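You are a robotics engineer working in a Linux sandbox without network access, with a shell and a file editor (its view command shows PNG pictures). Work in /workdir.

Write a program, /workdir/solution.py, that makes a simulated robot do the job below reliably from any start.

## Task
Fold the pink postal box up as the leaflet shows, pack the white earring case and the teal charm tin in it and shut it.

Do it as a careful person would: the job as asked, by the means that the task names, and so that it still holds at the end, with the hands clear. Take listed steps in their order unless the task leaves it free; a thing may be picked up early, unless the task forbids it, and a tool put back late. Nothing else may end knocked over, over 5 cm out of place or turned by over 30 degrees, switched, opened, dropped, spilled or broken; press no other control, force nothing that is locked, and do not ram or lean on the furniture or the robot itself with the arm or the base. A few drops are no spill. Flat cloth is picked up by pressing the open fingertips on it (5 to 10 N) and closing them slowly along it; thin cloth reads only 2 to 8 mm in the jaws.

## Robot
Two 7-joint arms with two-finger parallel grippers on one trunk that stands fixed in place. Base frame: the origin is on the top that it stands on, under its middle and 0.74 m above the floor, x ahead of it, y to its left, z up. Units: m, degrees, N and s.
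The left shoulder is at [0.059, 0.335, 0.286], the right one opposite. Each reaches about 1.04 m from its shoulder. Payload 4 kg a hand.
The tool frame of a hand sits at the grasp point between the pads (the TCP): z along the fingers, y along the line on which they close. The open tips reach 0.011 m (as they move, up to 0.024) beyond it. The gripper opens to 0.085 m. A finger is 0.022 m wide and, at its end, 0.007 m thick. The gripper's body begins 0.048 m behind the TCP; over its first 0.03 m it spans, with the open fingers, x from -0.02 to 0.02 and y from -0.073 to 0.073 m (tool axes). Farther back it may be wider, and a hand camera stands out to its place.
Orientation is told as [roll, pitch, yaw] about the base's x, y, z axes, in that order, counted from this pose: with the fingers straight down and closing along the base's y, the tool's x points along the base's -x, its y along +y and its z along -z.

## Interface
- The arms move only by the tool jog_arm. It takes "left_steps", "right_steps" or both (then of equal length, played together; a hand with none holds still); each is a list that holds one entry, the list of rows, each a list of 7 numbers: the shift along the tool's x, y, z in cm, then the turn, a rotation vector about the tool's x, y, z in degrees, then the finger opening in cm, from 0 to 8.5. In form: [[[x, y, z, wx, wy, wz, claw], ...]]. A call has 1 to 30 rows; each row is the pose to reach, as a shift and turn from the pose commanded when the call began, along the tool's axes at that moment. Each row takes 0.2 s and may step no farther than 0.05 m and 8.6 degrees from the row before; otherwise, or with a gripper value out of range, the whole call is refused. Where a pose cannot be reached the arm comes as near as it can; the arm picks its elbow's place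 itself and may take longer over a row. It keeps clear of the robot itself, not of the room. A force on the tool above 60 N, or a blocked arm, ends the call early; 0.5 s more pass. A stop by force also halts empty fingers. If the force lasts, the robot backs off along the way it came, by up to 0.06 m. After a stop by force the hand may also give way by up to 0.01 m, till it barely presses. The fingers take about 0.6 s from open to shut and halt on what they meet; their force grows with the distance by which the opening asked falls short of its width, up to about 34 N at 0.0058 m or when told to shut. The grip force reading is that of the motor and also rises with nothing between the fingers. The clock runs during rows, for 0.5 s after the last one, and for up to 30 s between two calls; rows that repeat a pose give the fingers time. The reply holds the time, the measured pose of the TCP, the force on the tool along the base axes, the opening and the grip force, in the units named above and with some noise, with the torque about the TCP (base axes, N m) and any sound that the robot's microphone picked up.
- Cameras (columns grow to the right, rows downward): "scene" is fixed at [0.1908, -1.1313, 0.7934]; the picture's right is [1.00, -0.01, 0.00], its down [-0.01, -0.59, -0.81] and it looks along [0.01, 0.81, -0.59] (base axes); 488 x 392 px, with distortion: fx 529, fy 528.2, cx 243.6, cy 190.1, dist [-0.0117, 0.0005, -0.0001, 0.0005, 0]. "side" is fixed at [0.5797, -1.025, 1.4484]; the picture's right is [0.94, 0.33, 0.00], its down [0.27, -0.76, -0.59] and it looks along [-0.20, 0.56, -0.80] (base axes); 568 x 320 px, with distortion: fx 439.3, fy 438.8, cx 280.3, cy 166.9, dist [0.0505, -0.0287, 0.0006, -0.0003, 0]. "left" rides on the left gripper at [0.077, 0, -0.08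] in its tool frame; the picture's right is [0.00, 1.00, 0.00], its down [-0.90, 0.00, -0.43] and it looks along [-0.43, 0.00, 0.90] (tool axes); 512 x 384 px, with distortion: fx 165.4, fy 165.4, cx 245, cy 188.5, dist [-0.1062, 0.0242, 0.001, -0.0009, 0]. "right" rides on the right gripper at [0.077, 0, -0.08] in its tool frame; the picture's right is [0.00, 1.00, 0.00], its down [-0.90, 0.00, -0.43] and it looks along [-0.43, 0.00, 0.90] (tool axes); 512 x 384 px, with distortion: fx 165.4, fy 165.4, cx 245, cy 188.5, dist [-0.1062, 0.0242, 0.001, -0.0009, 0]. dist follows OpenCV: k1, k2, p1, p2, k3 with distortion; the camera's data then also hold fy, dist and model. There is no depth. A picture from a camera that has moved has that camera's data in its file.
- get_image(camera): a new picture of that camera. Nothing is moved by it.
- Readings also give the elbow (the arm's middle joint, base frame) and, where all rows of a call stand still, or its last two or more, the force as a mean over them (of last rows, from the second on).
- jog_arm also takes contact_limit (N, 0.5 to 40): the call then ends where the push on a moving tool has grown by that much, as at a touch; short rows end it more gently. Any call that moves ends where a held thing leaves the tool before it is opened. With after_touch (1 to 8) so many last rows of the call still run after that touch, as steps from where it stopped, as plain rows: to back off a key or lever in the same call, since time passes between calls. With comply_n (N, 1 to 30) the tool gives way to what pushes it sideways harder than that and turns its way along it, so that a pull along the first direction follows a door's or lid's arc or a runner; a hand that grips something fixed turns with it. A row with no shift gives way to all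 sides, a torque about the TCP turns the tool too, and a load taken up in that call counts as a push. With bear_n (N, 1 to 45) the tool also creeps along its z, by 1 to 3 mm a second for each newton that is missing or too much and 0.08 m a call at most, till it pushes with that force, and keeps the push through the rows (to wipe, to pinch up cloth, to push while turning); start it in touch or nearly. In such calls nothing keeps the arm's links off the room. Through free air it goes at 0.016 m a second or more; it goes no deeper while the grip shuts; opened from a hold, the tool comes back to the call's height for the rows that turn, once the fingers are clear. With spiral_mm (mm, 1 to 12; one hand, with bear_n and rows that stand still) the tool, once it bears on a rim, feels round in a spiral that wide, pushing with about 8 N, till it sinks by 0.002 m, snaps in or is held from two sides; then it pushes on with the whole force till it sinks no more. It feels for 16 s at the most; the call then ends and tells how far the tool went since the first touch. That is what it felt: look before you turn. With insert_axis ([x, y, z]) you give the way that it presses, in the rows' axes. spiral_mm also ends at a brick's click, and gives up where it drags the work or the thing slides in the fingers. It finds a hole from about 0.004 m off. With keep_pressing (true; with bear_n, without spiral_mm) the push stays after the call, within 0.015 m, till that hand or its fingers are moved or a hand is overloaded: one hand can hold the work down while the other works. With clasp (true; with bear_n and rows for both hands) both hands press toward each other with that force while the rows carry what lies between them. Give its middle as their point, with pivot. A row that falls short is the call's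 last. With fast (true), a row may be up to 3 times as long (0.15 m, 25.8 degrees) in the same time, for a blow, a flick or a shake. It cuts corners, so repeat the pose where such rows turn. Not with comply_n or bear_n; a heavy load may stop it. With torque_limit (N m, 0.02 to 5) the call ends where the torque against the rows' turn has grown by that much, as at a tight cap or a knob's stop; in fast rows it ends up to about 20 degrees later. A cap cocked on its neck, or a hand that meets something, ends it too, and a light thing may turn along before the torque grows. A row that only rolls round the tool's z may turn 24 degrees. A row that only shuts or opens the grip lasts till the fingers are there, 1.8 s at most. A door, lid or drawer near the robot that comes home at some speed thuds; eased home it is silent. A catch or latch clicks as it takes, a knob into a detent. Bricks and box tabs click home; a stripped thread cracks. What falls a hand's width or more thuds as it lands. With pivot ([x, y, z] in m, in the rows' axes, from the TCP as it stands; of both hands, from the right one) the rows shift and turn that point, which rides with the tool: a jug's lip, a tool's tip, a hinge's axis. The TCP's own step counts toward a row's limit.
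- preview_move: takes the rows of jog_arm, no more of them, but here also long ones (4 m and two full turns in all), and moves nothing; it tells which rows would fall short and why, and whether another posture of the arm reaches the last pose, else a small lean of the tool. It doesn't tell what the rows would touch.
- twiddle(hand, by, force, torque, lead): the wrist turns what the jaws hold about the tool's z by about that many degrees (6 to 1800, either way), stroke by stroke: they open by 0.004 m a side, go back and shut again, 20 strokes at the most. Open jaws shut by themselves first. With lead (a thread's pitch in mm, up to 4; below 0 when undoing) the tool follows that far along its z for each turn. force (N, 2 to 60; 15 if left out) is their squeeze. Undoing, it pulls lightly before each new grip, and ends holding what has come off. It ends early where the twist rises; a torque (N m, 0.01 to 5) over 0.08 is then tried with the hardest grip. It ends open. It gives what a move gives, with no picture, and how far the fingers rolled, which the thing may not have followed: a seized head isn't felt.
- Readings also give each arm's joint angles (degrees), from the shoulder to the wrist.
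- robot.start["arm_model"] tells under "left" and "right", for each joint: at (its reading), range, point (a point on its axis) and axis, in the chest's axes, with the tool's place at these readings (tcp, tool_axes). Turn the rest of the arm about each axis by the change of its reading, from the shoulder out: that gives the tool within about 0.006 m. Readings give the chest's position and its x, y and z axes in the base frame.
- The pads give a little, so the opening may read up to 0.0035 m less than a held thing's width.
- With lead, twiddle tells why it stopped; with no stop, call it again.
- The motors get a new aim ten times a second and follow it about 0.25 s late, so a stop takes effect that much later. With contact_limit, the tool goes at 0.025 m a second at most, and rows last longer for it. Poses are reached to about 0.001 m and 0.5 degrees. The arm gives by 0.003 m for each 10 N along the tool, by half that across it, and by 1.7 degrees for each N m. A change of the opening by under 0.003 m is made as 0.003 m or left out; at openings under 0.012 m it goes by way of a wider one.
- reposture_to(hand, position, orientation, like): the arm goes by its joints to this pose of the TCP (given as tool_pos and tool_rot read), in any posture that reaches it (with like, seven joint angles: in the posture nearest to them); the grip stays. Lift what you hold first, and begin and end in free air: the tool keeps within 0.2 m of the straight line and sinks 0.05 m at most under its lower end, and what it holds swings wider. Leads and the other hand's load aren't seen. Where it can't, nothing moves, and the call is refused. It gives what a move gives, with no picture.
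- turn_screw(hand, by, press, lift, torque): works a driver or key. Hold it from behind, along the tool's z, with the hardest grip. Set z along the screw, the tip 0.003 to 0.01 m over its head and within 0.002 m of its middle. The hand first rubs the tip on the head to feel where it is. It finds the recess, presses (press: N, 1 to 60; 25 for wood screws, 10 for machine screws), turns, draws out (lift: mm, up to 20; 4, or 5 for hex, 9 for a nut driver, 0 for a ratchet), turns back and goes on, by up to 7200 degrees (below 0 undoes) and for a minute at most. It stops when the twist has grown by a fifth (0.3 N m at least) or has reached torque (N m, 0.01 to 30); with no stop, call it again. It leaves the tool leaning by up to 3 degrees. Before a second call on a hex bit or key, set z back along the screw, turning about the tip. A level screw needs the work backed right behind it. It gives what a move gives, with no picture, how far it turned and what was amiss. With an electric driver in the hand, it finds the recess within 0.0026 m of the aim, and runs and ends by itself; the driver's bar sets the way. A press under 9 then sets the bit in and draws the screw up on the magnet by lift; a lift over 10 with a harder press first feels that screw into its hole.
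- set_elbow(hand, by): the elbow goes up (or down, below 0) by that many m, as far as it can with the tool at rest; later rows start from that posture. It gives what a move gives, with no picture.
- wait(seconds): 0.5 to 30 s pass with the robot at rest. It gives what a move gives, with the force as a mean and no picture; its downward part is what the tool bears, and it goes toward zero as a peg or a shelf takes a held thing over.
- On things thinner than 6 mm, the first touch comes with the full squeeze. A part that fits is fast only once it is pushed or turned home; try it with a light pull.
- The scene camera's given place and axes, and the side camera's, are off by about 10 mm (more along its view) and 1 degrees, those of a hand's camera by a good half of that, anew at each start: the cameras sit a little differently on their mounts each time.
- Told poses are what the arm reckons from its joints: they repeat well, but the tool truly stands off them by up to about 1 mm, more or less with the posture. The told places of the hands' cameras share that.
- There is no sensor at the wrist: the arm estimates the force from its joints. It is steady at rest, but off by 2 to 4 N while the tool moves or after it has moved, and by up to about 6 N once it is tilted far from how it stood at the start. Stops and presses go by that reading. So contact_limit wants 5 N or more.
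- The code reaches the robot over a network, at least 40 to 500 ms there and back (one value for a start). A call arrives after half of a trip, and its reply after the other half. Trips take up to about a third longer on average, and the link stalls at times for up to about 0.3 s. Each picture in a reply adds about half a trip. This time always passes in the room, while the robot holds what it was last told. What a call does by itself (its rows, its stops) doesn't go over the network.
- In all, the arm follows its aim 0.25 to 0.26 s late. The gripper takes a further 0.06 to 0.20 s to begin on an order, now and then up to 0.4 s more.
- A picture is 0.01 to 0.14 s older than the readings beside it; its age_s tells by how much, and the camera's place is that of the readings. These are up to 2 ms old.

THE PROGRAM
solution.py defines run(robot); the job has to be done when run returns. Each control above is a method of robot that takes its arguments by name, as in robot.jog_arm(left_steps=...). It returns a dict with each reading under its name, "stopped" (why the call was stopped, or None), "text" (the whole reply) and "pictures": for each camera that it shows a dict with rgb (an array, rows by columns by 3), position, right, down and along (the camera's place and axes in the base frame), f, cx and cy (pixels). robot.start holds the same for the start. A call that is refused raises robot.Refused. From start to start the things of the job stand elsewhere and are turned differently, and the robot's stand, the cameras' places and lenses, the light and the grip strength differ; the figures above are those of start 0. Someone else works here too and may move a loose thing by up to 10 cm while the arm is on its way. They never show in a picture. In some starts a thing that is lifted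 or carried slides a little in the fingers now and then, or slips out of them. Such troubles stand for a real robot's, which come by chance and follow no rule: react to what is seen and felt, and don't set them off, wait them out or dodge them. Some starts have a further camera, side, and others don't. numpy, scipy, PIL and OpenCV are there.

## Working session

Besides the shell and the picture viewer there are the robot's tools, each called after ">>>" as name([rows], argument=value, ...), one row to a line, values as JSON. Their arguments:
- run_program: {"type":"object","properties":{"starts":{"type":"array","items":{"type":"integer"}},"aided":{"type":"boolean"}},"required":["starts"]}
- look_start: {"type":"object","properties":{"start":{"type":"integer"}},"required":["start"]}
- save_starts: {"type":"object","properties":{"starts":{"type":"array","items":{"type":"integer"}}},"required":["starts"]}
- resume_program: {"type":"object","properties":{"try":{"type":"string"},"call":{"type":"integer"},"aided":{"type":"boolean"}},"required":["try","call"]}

Start 0 reads:
t: 0.0
left_tool_pos: [0.4301, 0.1625, 0.334]
left_tool_rot: [0.0, 0.0, 0.0]
left_force: [0.0, 0.0, 0.0]
left_moment: [0.0, 0.0, 0.0]
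left_gripper_width: 0.0853
left_finger_force: 0.0
left_joint angles: [-11.4, 19.6, -50.1, 85.0, 15.1, 82.4, 140.9]
left_elbow: [0.1933, 0.3637, 0.6839]
right_tool_pos: [0.4551, -0.2969, 0.2589]
right_tool_rot: [0.0, 0.0, -0.1]
right_force: [0.0, 0.0, 0.0]
right_moment: [0.0, 0.0, 0.0]
right_gripper_width: 0.0853
right_finger_force: 0.0
right_joint angles: [-44.5, 42.2, -87.2, 96.8, 42.5, 83.1, 131.9]
right_elbow: [0.2499, -0.533, 0.602]
chest position: [0.0001, 0.0001, 0.2859]
chest axes: [[1.0, -0.0004, 0.0], [0.0004, 1.0, 0.0], [0.0, 0.0, 1.0]]
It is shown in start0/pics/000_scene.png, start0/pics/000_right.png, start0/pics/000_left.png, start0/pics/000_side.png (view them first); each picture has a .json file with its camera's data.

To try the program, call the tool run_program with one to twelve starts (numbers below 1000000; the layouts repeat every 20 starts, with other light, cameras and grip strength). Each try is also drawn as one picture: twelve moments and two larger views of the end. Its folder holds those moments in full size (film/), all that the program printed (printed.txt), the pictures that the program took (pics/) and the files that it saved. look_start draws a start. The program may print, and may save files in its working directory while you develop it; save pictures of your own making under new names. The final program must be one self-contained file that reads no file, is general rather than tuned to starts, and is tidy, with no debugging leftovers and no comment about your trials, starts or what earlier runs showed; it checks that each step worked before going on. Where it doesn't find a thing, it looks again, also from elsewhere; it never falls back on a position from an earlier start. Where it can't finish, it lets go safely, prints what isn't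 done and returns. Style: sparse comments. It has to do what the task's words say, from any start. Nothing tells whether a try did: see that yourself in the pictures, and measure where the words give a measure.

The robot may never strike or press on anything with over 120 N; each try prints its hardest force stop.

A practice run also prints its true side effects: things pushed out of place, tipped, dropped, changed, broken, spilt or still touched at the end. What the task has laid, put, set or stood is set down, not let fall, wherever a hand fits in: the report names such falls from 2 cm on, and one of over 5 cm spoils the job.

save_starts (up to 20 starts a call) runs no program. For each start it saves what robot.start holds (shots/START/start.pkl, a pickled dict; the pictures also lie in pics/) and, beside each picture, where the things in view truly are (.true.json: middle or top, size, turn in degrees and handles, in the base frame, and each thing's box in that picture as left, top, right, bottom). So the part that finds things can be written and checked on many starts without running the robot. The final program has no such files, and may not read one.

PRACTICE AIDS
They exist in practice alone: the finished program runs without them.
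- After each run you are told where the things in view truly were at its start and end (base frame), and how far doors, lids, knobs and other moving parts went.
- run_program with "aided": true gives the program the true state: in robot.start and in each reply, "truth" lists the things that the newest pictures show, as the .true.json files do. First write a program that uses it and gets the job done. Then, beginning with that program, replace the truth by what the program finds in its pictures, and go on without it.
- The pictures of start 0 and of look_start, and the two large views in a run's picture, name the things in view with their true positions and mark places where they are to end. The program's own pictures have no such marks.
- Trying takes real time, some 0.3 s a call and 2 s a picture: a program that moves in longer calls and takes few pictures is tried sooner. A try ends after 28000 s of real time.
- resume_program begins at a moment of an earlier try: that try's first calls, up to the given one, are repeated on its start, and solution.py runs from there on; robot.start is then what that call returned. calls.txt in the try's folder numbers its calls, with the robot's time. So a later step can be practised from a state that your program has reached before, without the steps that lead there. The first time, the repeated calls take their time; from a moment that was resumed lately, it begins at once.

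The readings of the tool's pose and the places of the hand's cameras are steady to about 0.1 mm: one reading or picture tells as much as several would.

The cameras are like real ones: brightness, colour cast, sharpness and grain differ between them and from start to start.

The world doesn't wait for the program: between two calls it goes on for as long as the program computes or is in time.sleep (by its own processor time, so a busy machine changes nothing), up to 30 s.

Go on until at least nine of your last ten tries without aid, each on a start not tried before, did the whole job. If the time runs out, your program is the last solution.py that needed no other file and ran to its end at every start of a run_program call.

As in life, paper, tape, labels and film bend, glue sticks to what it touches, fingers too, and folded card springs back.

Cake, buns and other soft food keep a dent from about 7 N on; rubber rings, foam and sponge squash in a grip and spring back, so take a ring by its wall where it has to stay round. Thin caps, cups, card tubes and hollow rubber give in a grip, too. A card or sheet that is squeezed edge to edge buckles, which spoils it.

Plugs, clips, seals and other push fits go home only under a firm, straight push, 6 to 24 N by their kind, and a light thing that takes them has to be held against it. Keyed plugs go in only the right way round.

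```bash
cd /workdir; ls -laR . | head -50; cat start0/pics/*.json; nproc; free -g; python3 -c "import cv2, scipy, numpy; print(cv2.__version__, scipy.__version__, numpy.__version__)"; pip list 2>/dev/null
```

```text
.:
total 16
drwxr-xr-x  4 agent agent 4096 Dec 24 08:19 .
drwxr-xr-x 22 root  root  4096 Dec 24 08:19 ..
drwxr-xr-x  2 agent agent 4096 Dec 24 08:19 pics
drwxr-xr-x  3 agent agent 4096 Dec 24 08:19 start0

./pics:
total 8
drwxr-xr-x 2 agent agent 4096 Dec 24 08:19 .
drwxr-xr-x 4 agent agent 4096 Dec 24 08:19 ..

./start0:
total 12
drwxr-xr-x 3 agent agent 4096 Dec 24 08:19 .
drwxr-xr-x 4 agent agent 4096 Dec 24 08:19 ..
drwxr-xr-x 2 agent agent 4096 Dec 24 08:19 pics

./start0/pics:
total 1060
drwxr-xr-x 2 agent agent   4096 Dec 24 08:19 .
drwxr-xr-x 3 agent agent   4096 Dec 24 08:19 ..
-rw-r--r-- 1 agent agent    270 Jan  1  1970 000_left.json
-rw-r--r-- 1 agent agent 255593 Jan  1  1970 000_left.png
-rw-r--r-- 1 agent agent    273 Jan  1  1970 000_right.json
-rw-r--r-- 1 agent agent 255438 Jan  1  1970 000_right.png
-rw-r--r-- 1 agent agent    277 Jan  1  1970 000_scene.json
-rw-r--r-- 1 agent agent 282136 Jan  1  1970 000_scene.png
-rw-r--r-- 1 agent agent    276 Jan  1  1970 000_side.json
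-rw-r--r-- 1 agent agent 259120 Jan  1  1970 000_side.png
{"position": [0.3532, 0.1636, 0.414], "right": [0.0012, 1.0, 0.0006], "down": [0.9027, -0.0014, 0.4303], "along": [0.4303, -0.0, -0.9027], "f": 165.4, "cx": 245.0, "cy": 188.5, "fy": 165.4, "dist": [-0.1062, 0.0242, 0.001, -0.0009, 0], "model": "radial", "age_s": 0.042}{"position": [0.3777, -0.2973, 0.3392], "right": [0.0016, 1.0, 0.0011], "down": [0.9024, -0.0019, 0.4308], "along": [0.4308, 0.0003, -0.9024], "f": 165.4, "cx": 245.0, "cy": 188.5, "fy": 165.4, "dist": [-0.1062, 0.0242, 0.001, -0.0009, 0], "model": "radial", "age_s": 0.03}{"position": [0.1908, -1.1313, 0.7934], "right": [0.9999, -0.014, 0.0], "down": [-0.0082, -0.5868, -0.8097], "along": [0.0113, 0.8096, -0.5869], "f": 529.0, "cx": 243.6, "cy": 190.1, "fy": 528.2, "dist": [-0.0117, 0.0005, -0.0001, 0.0005, 0], "model": "radial", "age_s": 0.036}{"position": [0.5797, -1.025, 1.4484], "right": [0.9435, 0.3313, 0.0], "down": [0.2666, -0.7595, -0.5933], "along": [-0.1965, 0.5598, -0.8049], "f": 439.3, "cx": 280.3, "cy": 166.9, "fy": 438.8, "dist": [0.0505, -0.0287, 0.0006, -0.0003, 0], "model": "radial", "age_s": 0.029}2
               total        used        free      shared  buff/cache   available
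Mem:               3           0           3           0           0           3
Swap:              0           0           0
4.12.0 1.16.1 2.3.5
```

View /workdir/start0/pics/000_scene.png

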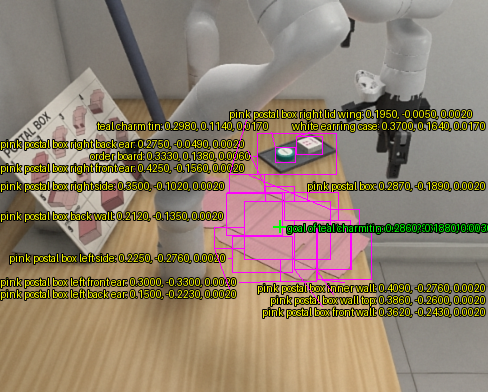

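View /workdir/start0/pics/000_right.png

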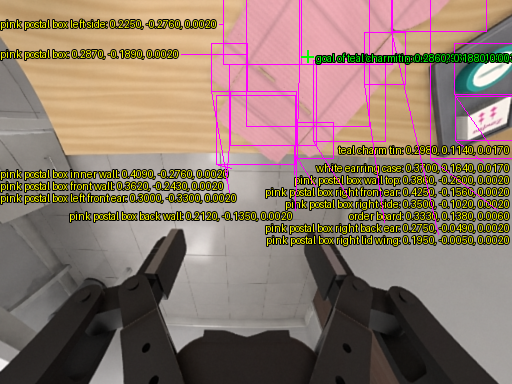

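View /workdir/start0/pics/000_left.png

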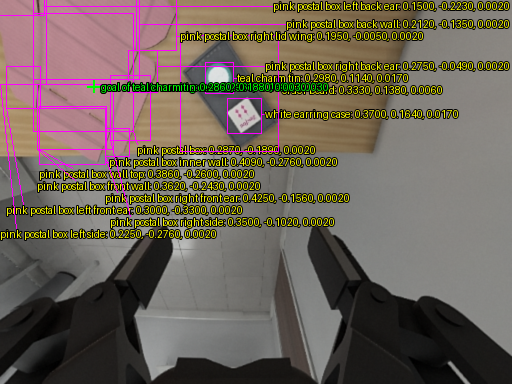

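View /workdir/start0/pics/000_side.png

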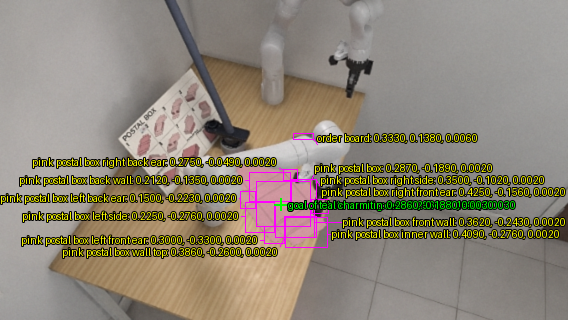

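>>> save_starts(starts=[0,1,2,3,4,5,6,7,8,9,10,11,12,13,14,15,16,17,18,19])

```text
shots/0: start.pkl, pics/000_scene.true.json, pics/000_right.true.json, pics/000_left.true.json, pics/000_side.true.json
shots/1: start.pkl, pics/000_scene.true.json, pics/000_right.true.json, pics/000_left.true.json, pics/000_side.true.json
shots/2: start.pkl, pics/000_scene.true.json, pics/000_right.true.json, pics/000_left.true.json, pics/000_side.true.json
shots/3: start.pkl, pics/000_scene.true.json, pics/000_right.true.json, pics/000_left.true.json, pics/000_side.true.json
shots/4: start.pkl, pics/000_scene.true.json, pics/000_right.true.json, pics/000_left.true.json, pics/000_side.true.json
shots/5: start.pkl, pics/000_scene.true.json, pics/000_right.true.json, pics/000_left.true.json, pics/000_side.true.json
shots/6: start.pkl, pics/000_scene.true.json, pics/000_right.true.json, pics/000_left.true.json, pics/000_side.true.json
shots/7: start.pkl, pics/000_scene.true.json, pics/000_right.true.json, pics/000_left.true.json, pics/000_side.true.json
shots/8: start.pkl, pics/000_scene.true.json, pics/000_right.true.json, pics/000_left.true.json, pics/000_side.true.json
shots/9: start.pkl, pics/000_scene.true.json, pics/000_right.true.json, pics/000_left.true.json, pics/000_side.true.json
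shots/10: start.pkl, pics/000_scene.true.json, pics/000_right.true.json, pics/000_left.true.json, pics/000_side.true.json
shots/11: start.pkl, pics/000_scene.true.json, pics/000_right.true.json, pics/000_left.true.json, pics/000_side.true.json
shots/12: start.pkl, pics/000_scene.true.json, pics/000_right.true.json, pics/000_left.true.json, pics/000_side.true.json
shots/13: start.pkl, pics/000_scene.true.json, pics/000_right.true.json, pics/000_left.true.json, pics/000_side.true.json
shots/14: start.pkl, pics/000_scene.true.json, pics/000_right.true.json, pics/000_left.true.json, pics/000_side.true.json
shots/15: start.pkl, pics/000_scene.true.json, pics/000_right.true.json, pics/000_left.true.json, pics/000_side.true.json
shots/16: start.pkl, pics/000_scene.true.json, pics/000_right.true.json, pics/000_left.true.json, pics/000_side.true.json
shots/17: start.pkl, pics/000_scene.true.json, pics/000_right.true.json, pics/000_left.true.json, pics/000_side.true.json
shots/18: start.pkl, pics/000_scene.true.json, pics/000_right.true.json, pics/000_left.true.json, pics/000_side.true.json
shots/19: start.pkl, pics/000_scene.true.json, pics/000_right.true.json, pics/000_left.true.json, pics/000_side.true.json
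```

```bash
cd /workdir; ls shots/0 shots/0/pics; cat shots/0/pics/000_scene.true.json; echo; python3 -c "
import pickle
s=pickle.load(open('shots/0/start.pkl','rb'))
for k,v in s.items():
    if k=='pictures':
        for c,p in v.items(): print(c,{a:(b if a!='rgb' else b.shape) for a,b in p.items()})
    else: print(k,v)
"
```

```text
shots/0:
pics
start.pkl

shots/0/pics:
000_left.json
000_left.png
000_left.true.json
000_right.json
000_right.png
000_right.true.json
000_scene.json
000_scene.png
000_scene.true.json
000_side.json
000_side.png
000_side.true.json
{"time_s": 0.0, "things": [{"name": "pink postal box", "centre": [0.287, -0.189, 0.002], "size": [0.163, 0.133, 0.003], "yaw": 54.0, "tilt": 0, "foot_top_z": [0.0, 0.003], "box": [244, 201, 330, 259]}, {"name": "white earring case", "centre": [0.37, 0.164, 0.017], "size": [0.052, 0.052, 0.018], "yaw": -55.0, "tilt": 0, "foot_top_z": [0.008, 0.026], "box": [296, 136, 322, 154]}, {"name": "pink postal box inside", "top": [0.286, -0.188, 0.003], "size": [0.136, 0.096], "yaw": 54.0}, {"name": "teal charm tin", "centre": [0.298, 0.114, 0.017], "size": [0.054, 0.054, 0.017], "yaw": -55.0, "tilt": 0, "foot_top_z": [0.008, 0.025], "box": [275, 147, 295, 162]}, {"name": "pink postal box inner wall", "centre": [0.409, -0.276, 0.002], "handles": [[0.423, -0.286, 0.002]], "moves": "turns", "axis": [-0.58, -0.81, 0.0], "pivot": [0.388, -0.262, 0.002], "now": -0.0, "shut_open": [90.0, 0.0], "box": [317, 230, 371, 279]}, {"name": "pink postal box wall top", "centre": [0.386, -0.26, 0.002], "moves": "turns", "axis": [-0.58, -0.81, 0.0], "pivot": [0.383, -0.258, 0.002], "now": -0.0, "shut_open": [90.0, 0.0], "box": [316, 229, 351, 269]}, {"name": "pink postal box front wall", "centre": [0.362, -0.243, 0.002], "moves": "turns", "axis":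 [-0.58, -0.81, 0.0], "pivot": [0.341, -0.228, 0.002], "now": -0.0, "shut_open": [90.0, 0.0], "box": [294, 220, 350, 269]}, {"name": "pink postal box right front ear", "centre": [0.425, -0.156, 0.002], "handles": [[0.441, -0.173, 0.002]], "moves": "turns", "axis": [-0.58, -0.81, 0.0], "pivot": [0.401, -0.138, 0.002], "now": -0.0, "shut_open": [90.0, 0.0], "box": [330, 209, 359, 229]}, {"name": "pink postal box left front ear", "centre": [0.3, -0.33, 0.002], "handles": [[0.325, -0.335, 0.002]], "moves": "turns", "axis": [-0.58, -0.81, 0.0], "pivot": [0.276, -0.314, 0.002], "now": -0.0, "shut_open": [90.0, 0.0], "box": [280, 259, 316, 281]}, {"name": "pink postal box right side", "centre": [0.35, -0.102, 0.002], "moves": "turns", "axis": [0.81, -0.58, 0.0], "pivot": [0.335, -0.123, 0.002], "now": -0.0, "shut_open": [90.0, 0.0], "box": [284, 192, 338, 220]}, {"name": "order board", "centre": [0.333, 0.138, 0.006], "size": [0.11, 0.2, 0.012], "yaw": -55.0, "tilt": 0, "foot_top_z": [0.0, 0.012], "box": [257, 133, 336, 174]}, {"name": "pink postal box left side", "centre": [0.225, -0.276, 0.002], "moves": "turns", "axis": [-0.81, 0.58, 0.0], "pivot": [0.24, -0.255, 0.002], "now": -0.0, "shut_open": [90.0, 0.0], "box": [232, 236, 292, 272]}, {"name": "pink postal box back wall", "centre": [0.212, -0.135, 0.002], "moves": "turns", "axis": [0.58, 0.81, 0.0], "pivot": [0.233, -0.15, 0.002], "now": -0.0, "shut_open": [90.0, 0.0], "box": [226, 193, 282, 235]}, {"name": "pink postal box right back ear", "centre": [0.275, -0.049, 0.002], "handles": [[0.255, -0.039, 0.002]], "moves": "turns", "axis": [0.58, 0.81, 0.0], "pivot": [0.299, -0.065, 0.002], "now": 0.0, "shut_open": [90.0, 0.0], "box": [265, 186, 294, 201]}, {"name": "pink postal box left back ear", "centre": [0.15, -0.223, 0.002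], "handles": [[0.138, -0.202, 0.002]], "moves": "turns", "axis": [0.58, 0.81, 0.0], "pivot": [0.173, -0.24, 0.002], "now": 0.0, "shut_open": [90.0, 0.0], "box": [214, 227, 244, 248]}, {"name": "pink postal box right lid wing", "centre": [0.195, -0.005, 0.002], "handles": [[0.195, 0.015, 0.002]], "moves": "turns", "axis": [0.81, -0.58, 0.0], "pivot": [0.186, -0.022, 0.002], "now": 0.0, "shut_open": [90.0, 0.0], "box": [229, 174, 264, 193]}]}
stopped None
text t: 0.0
left_tool_pos: [0.4301, 0.1625, 0.334]
left_tool_rot: [0.0, 0.0, 0.0]
left_force: [0.0, 0.0, 0.0]
left_moment: [0.0, 0.0, 0.0]
left_gripper_width: 0.0853
left_finger_force: 0.0
left_joint angles: [-11.4, 19.6, -50.1, 85.0, 15.1, 82.4, 140.9]
left_elbow: [0.1933, 0.3637, 0.6839]
right_tool_pos: [0.4551, -0.2969, 0.2589]
right_tool_rot: [0.0, 0.0, -0.1]
right_force: [0.0, 0.0, 0.0]
right_moment: [0.0, 0.0, 0.0]
right_gripper_width: 0.0853
right_finger_force: 0.0
right_joint angles: [-44.5, 42.2, -87.2, 96.8, 42.5, 83.1, 131.9]
right_elbow: [0.2499, -0.533, 0.602]
chest position: [0.0001, 0.0001, 0.2859]
chest axes: [[1.0, -0.0004, 0.0], [0.0004, 1.0, 0.0], [0.0, 0.0, 1.0]]
t 0.0
left_tool_pos [0.4301, 0.1625, 0.334]
left_tool_rot [0.0, 0.0, 0.0]
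left_force [0.0, 0.0, 0.0]
left_moment [0.0, 0.0, 0.0]
left_gripper_width 0.0853
left_finger_force 0.0
left_joint angles [-11.4, 19.6, -50.1, 85.0, 15.1, 82.4, 140.9]
left_elbow [0.1933, 0.3637, 0.6839]
right_tool_pos [0.4551, -0.2969, 0.2589]
right_tool_rot [0.0, 0.0, -0.1]
right_force [0.0, 0.0, 0.0]
right_moment [0.0, 0.0, 0.0]
right_gripper_width 0.0853
right_finger_force 0.0
right_joint angles [-44.5, 42.2, -87.2, 96.8, 42.5, 83.1, 131.9]
right_elbow [0.2499, -0.533, 0.602]
chest position [0.0001, 0.0001, 0.2859]
chest axes [[1.0, -0.0004, 0.0], [0.0004, 1.0, 0.0], [0.0, 0.0, 1.0]]
scene {'position': array([ 0.1908, -1.1313,  0.7934]), 'right': array([ 0.9999, -0.014 ,  0.    ]), 'down': array([-0.0082, -0.5868, -0.8097]), 'along': array([ 0.0113,  0.8096, -0.5869]), 'f': 529.0, 'cx': 243.6, 'cy': 190.1, 'fy': 528.2, 'dist': array([-0.0117,  0.0005, -0.0001,  0.0005,  0.    ]), 'model': 'radial', 'age_s': 0.036, 'rgb': (392, 488, 3)}
right {'position': array([ 0.3777, -0.2973,  0.3392]), 'right': array([0.0016, 1.    , 0.0011]), 'down': array([ 0.9024, -0.0019,  0.4308]), 'along': array([ 4.308e-01,  3.000e-04, -9.024e-01]), 'f': 165.4, 'cx': 245.0, 'cy': 188.5, 'fy': 165.4, 'dist': array([-0.1062,  0.0242,  0.001 , -0.0009,  0.    ]), 'model': 'radial', 'age_s': 0.03, 'rgb': (384, 512, 3)}
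left {'position': array([0.3532, 0.1636, 0.414 ]), 'right': array([1.2e-03, 1.0e+00, 6.0e-04]), 'down': array([ 0.9027, -0.0014,  0.4303]), 'along': array([ 0.4303, -0.    , -0.9027]), 'f': 165.4, 'cx': 245.0, 'cy': 188.5, 'fy': 165.4, 'dist': array([-0.1062,  0.0242,  0.001 , -0.0009,  0.    ]), 'model': 'radial', 'age_s': 0.042, 'rgb': (384, 512, 3)}
side {'position': array([ 0.5797, -1.025 ,  1.4484]), 'right': array([0.9435, 0.3313, 0.    ]), 'down': array([ 0.2666, -0.7595, -0.5933]), 'along': array([-0.1965,  0.5598, -0.8049]), 'f': 439.3, 'cx': 280.3, 'cy': 166.9, 'fy': 438.8, 'dist': array([ 0.0505, -0.0287,  0.0006, -0.0003,  0.    ]), 'model': 'radial', 'age_s': 0.029, 'rgb': (320, 568, 3)}
arm_model {'left': {'at': [-11.35, 19.62, -50.13, 85.04, 15.05, 82.36, 140.9], 'range': [[-175.0, 175.0], [-126.0, 126.0], [-175.0, 175.0], [2.0, 145.0], [-175.0, 175.0], [-117.0, 117.0], [-175.0, 175.0]], 'point': [[0.06, 0.33, -0.1283], [0.0589, 0.3353, 0.0], [0.1269, 0.3554, 0.1982], [0.1925, 0.3644, 0.398], [0.349, 0.2291, 0.3719], [0.4303, 0.1627, 0.3578], [0.4302, 0.1626, 0.1904]], 'axis': [[0.0, 0.0, -1.0], [-0.1969, 0.9804, 0.0], [0.3292, 0.0661, 0.9419], [0.5826, 0.7708, -0.2577], [0.7688, -0.6255, -0.133], [0.6311, 0.7757, -0.0003], [-0.0003, -0.0001, -1.0]], 'slides': [False, False, False, False, False, False, False], 'tcp': [0.4301, 0.1626, 0.0483], 'tool_axes': [[-1.0, 0.0004, 0.0003], [0.0004, 1.0, -0.0001], [-0.0003, -0.0001, -1.0]]}, 'right': {'at': [-44.45, 42.15, -87.22, 96.81, 42.47, 83.08, 131.86], 'range': [[-175.0, 175.0], [-126.0, 126.0], [-175.0, 175.0], [2.0, 145.0], [-175.0, 175.0], [-117.0, 117.0], [-175.0, 175.0]], 'point': [[0.06, -0.33, -0.1283], [0.0562, -0.3338, 0.0], [0.1526, -0.4373, 0.156], [0.2502, -0.5326, 0.3162], [0.3853, -0.3751, 0.2954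], [0.4554, -0.2968, 0.2827], [0.4553, -0.2966, 0.1152]], 'axis': [[0.0, 0.0, 1.0], [0.7003, 0.7138, 0.0], [-0.4791, 0.47, -0.7414], [-0.4946, 0.5532, 0.6703], [-0.6632, -0.7387, 0.1203], [-0.7441, 0.6681, 0.0], [-0.0001, -0.0002, 1.0]], 'slides': [False, False, False, False, False, False, False], 'tcp': [0.4553, -0.2966, -0.0268], 'tool_axes': [[-1.0, 0.0011, -0.0001], [0.0011, 1.0, 0.0002], [0.0001, 0.0002, -1.0]]}}
```

```bash
cd /workdir; mkdir -p v; python3 -c "
import pickle,numpy as np
from PIL import Image
for cam in ['scene','side']:
  ims=[]
  for i in range(20):
    s=pickle.load(open(f'shots/{i}/start.pkl','rb'))
    if cam in s['pictures']:
        im=Image.fromarray(s['pictures'][cam]['rgb']); print(i,cam,im.size,s['pictures'][cam]['position'],s['pictures'][cam]['f'])
        im.thumbnail((480,384))
    else: im=Image.new('RGB',(10,10))
    ims.append(im)
  W=Image.new('RGB',(480*4,384*5))
  for i,im in enumerate(ims): W.paste(im,(480*(i%4),384*(i//4)))
  W.save(f'v/all_{cam}.png')
"
```

```text
0 scene (488, 392) [ 0.1908 -1.1313  0.7934] 529.0
1 scene (488, 392) [ 0.9011 -1.2331  0.9866] 529.0
2 scene (488, 392) [-0.2856 -0.1159  0.8318] 368.9
3 scene (488, 392) [ 0.2612 -0.9423  0.9619] 529.0
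4 scene (488, 392) [ 0.5746 -0.7517  0.5746] 524.6
5 scene (488, 392) [-0.1579  0.3592  0.9122] 364.6
6 scene (488, 392) [-0.2977 -0.3288  0.9219] 326.7
7 scene (488, 392) [ 0.3165 -0.7731  0.808 ] 418.3
8 scene (488, 392) [ 0.5051 -0.9962  0.8943] 529.0
9 scene (488, 392) [ 0.5861 -0.4835  0.76  ] 415.3
10 scene (488, 392) [ 1.3207 -0.8975  1.0609] 529.0
11 scene (488, 392) [-0.5008 -0.2666  1.1359] 499.9
12 scene (488, 392) [ 0.5943 -0.4283  0.6559] 392.8
13 scene (488, 392) [-0.0695  0.3758  0.8852] 431.6
14 scene (488, 392) [0.5597 0.2809 0.8983] 431.7
15 scene (488, 392) [ 0.3793 -0.1396  1.0494] 389.6
16 scene (488, 392) [ 0.8007 -0.1497  0.9201] 459.7
17 scene (488, 392) [-0.2145  0.2248  0.8466] 417.5
18 scene (488, 392) [ 0.3659 -0.7162  0.7767] 477.1
19 scene (488, 392) [ 0.2409 -1.0059  0.9869] 529.0
0 side (568, 320) [ 0.5797 -1.025   1.4484] 439.3
1 side (568, 320) [-0.2501 -0.3372  0.8374] 297.6
2 side (568, 320) [0.3415 0.1506 0.9699] 403.0
3 side (568, 320) [ 0.3291 -1.8123  1.2865] 439.3
4 side (568, 320) [ 0.3567 -0.2075  1.0034] 364.2
5 side (568, 320) [-0.2998 -0.5684  0.8502] 413.5
6 side (568, 320) [ 0.4985 -0.8963  1.5135] 439.3
7 side (568, 320) [-0.0754  0.3079  0.8082] 375.6
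8 side (568, 320) [ 0.3027 -0.1778  1.0128] 388.9
9 side (568, 320) [-0.2499 -0.2608  0.8661] 299.3
10 side (568, 320) [ 0.607  -0.6884  0.655 ] 439.3
11 side (568, 320) [ 0.4508 -0.0585  1.0193] 263.2
12 side (568, 320) [ 0.9187 -0.9745  1.0543] 439.3
13 side (568, 320) [-0.0122 -0.5251  0.8857] 439.3
14 side (568, 320) [ 0.476  -0.9524  1.0056] 439.3
15 side (568, 320) [ 0.0941 -0.7346  0.7733] 412.8
16 side (568, 320) [-0.3561 -0.1342  0.8915] 296.7
17 side (568, 320) [0.3255 0.0241 1.0201] 294.6
18 side (568, 320) [0.3811 0.0331 1.0548] 266.1
19 side (568, 320) [-0.2669  0.3204  0.8462] 411.1
```

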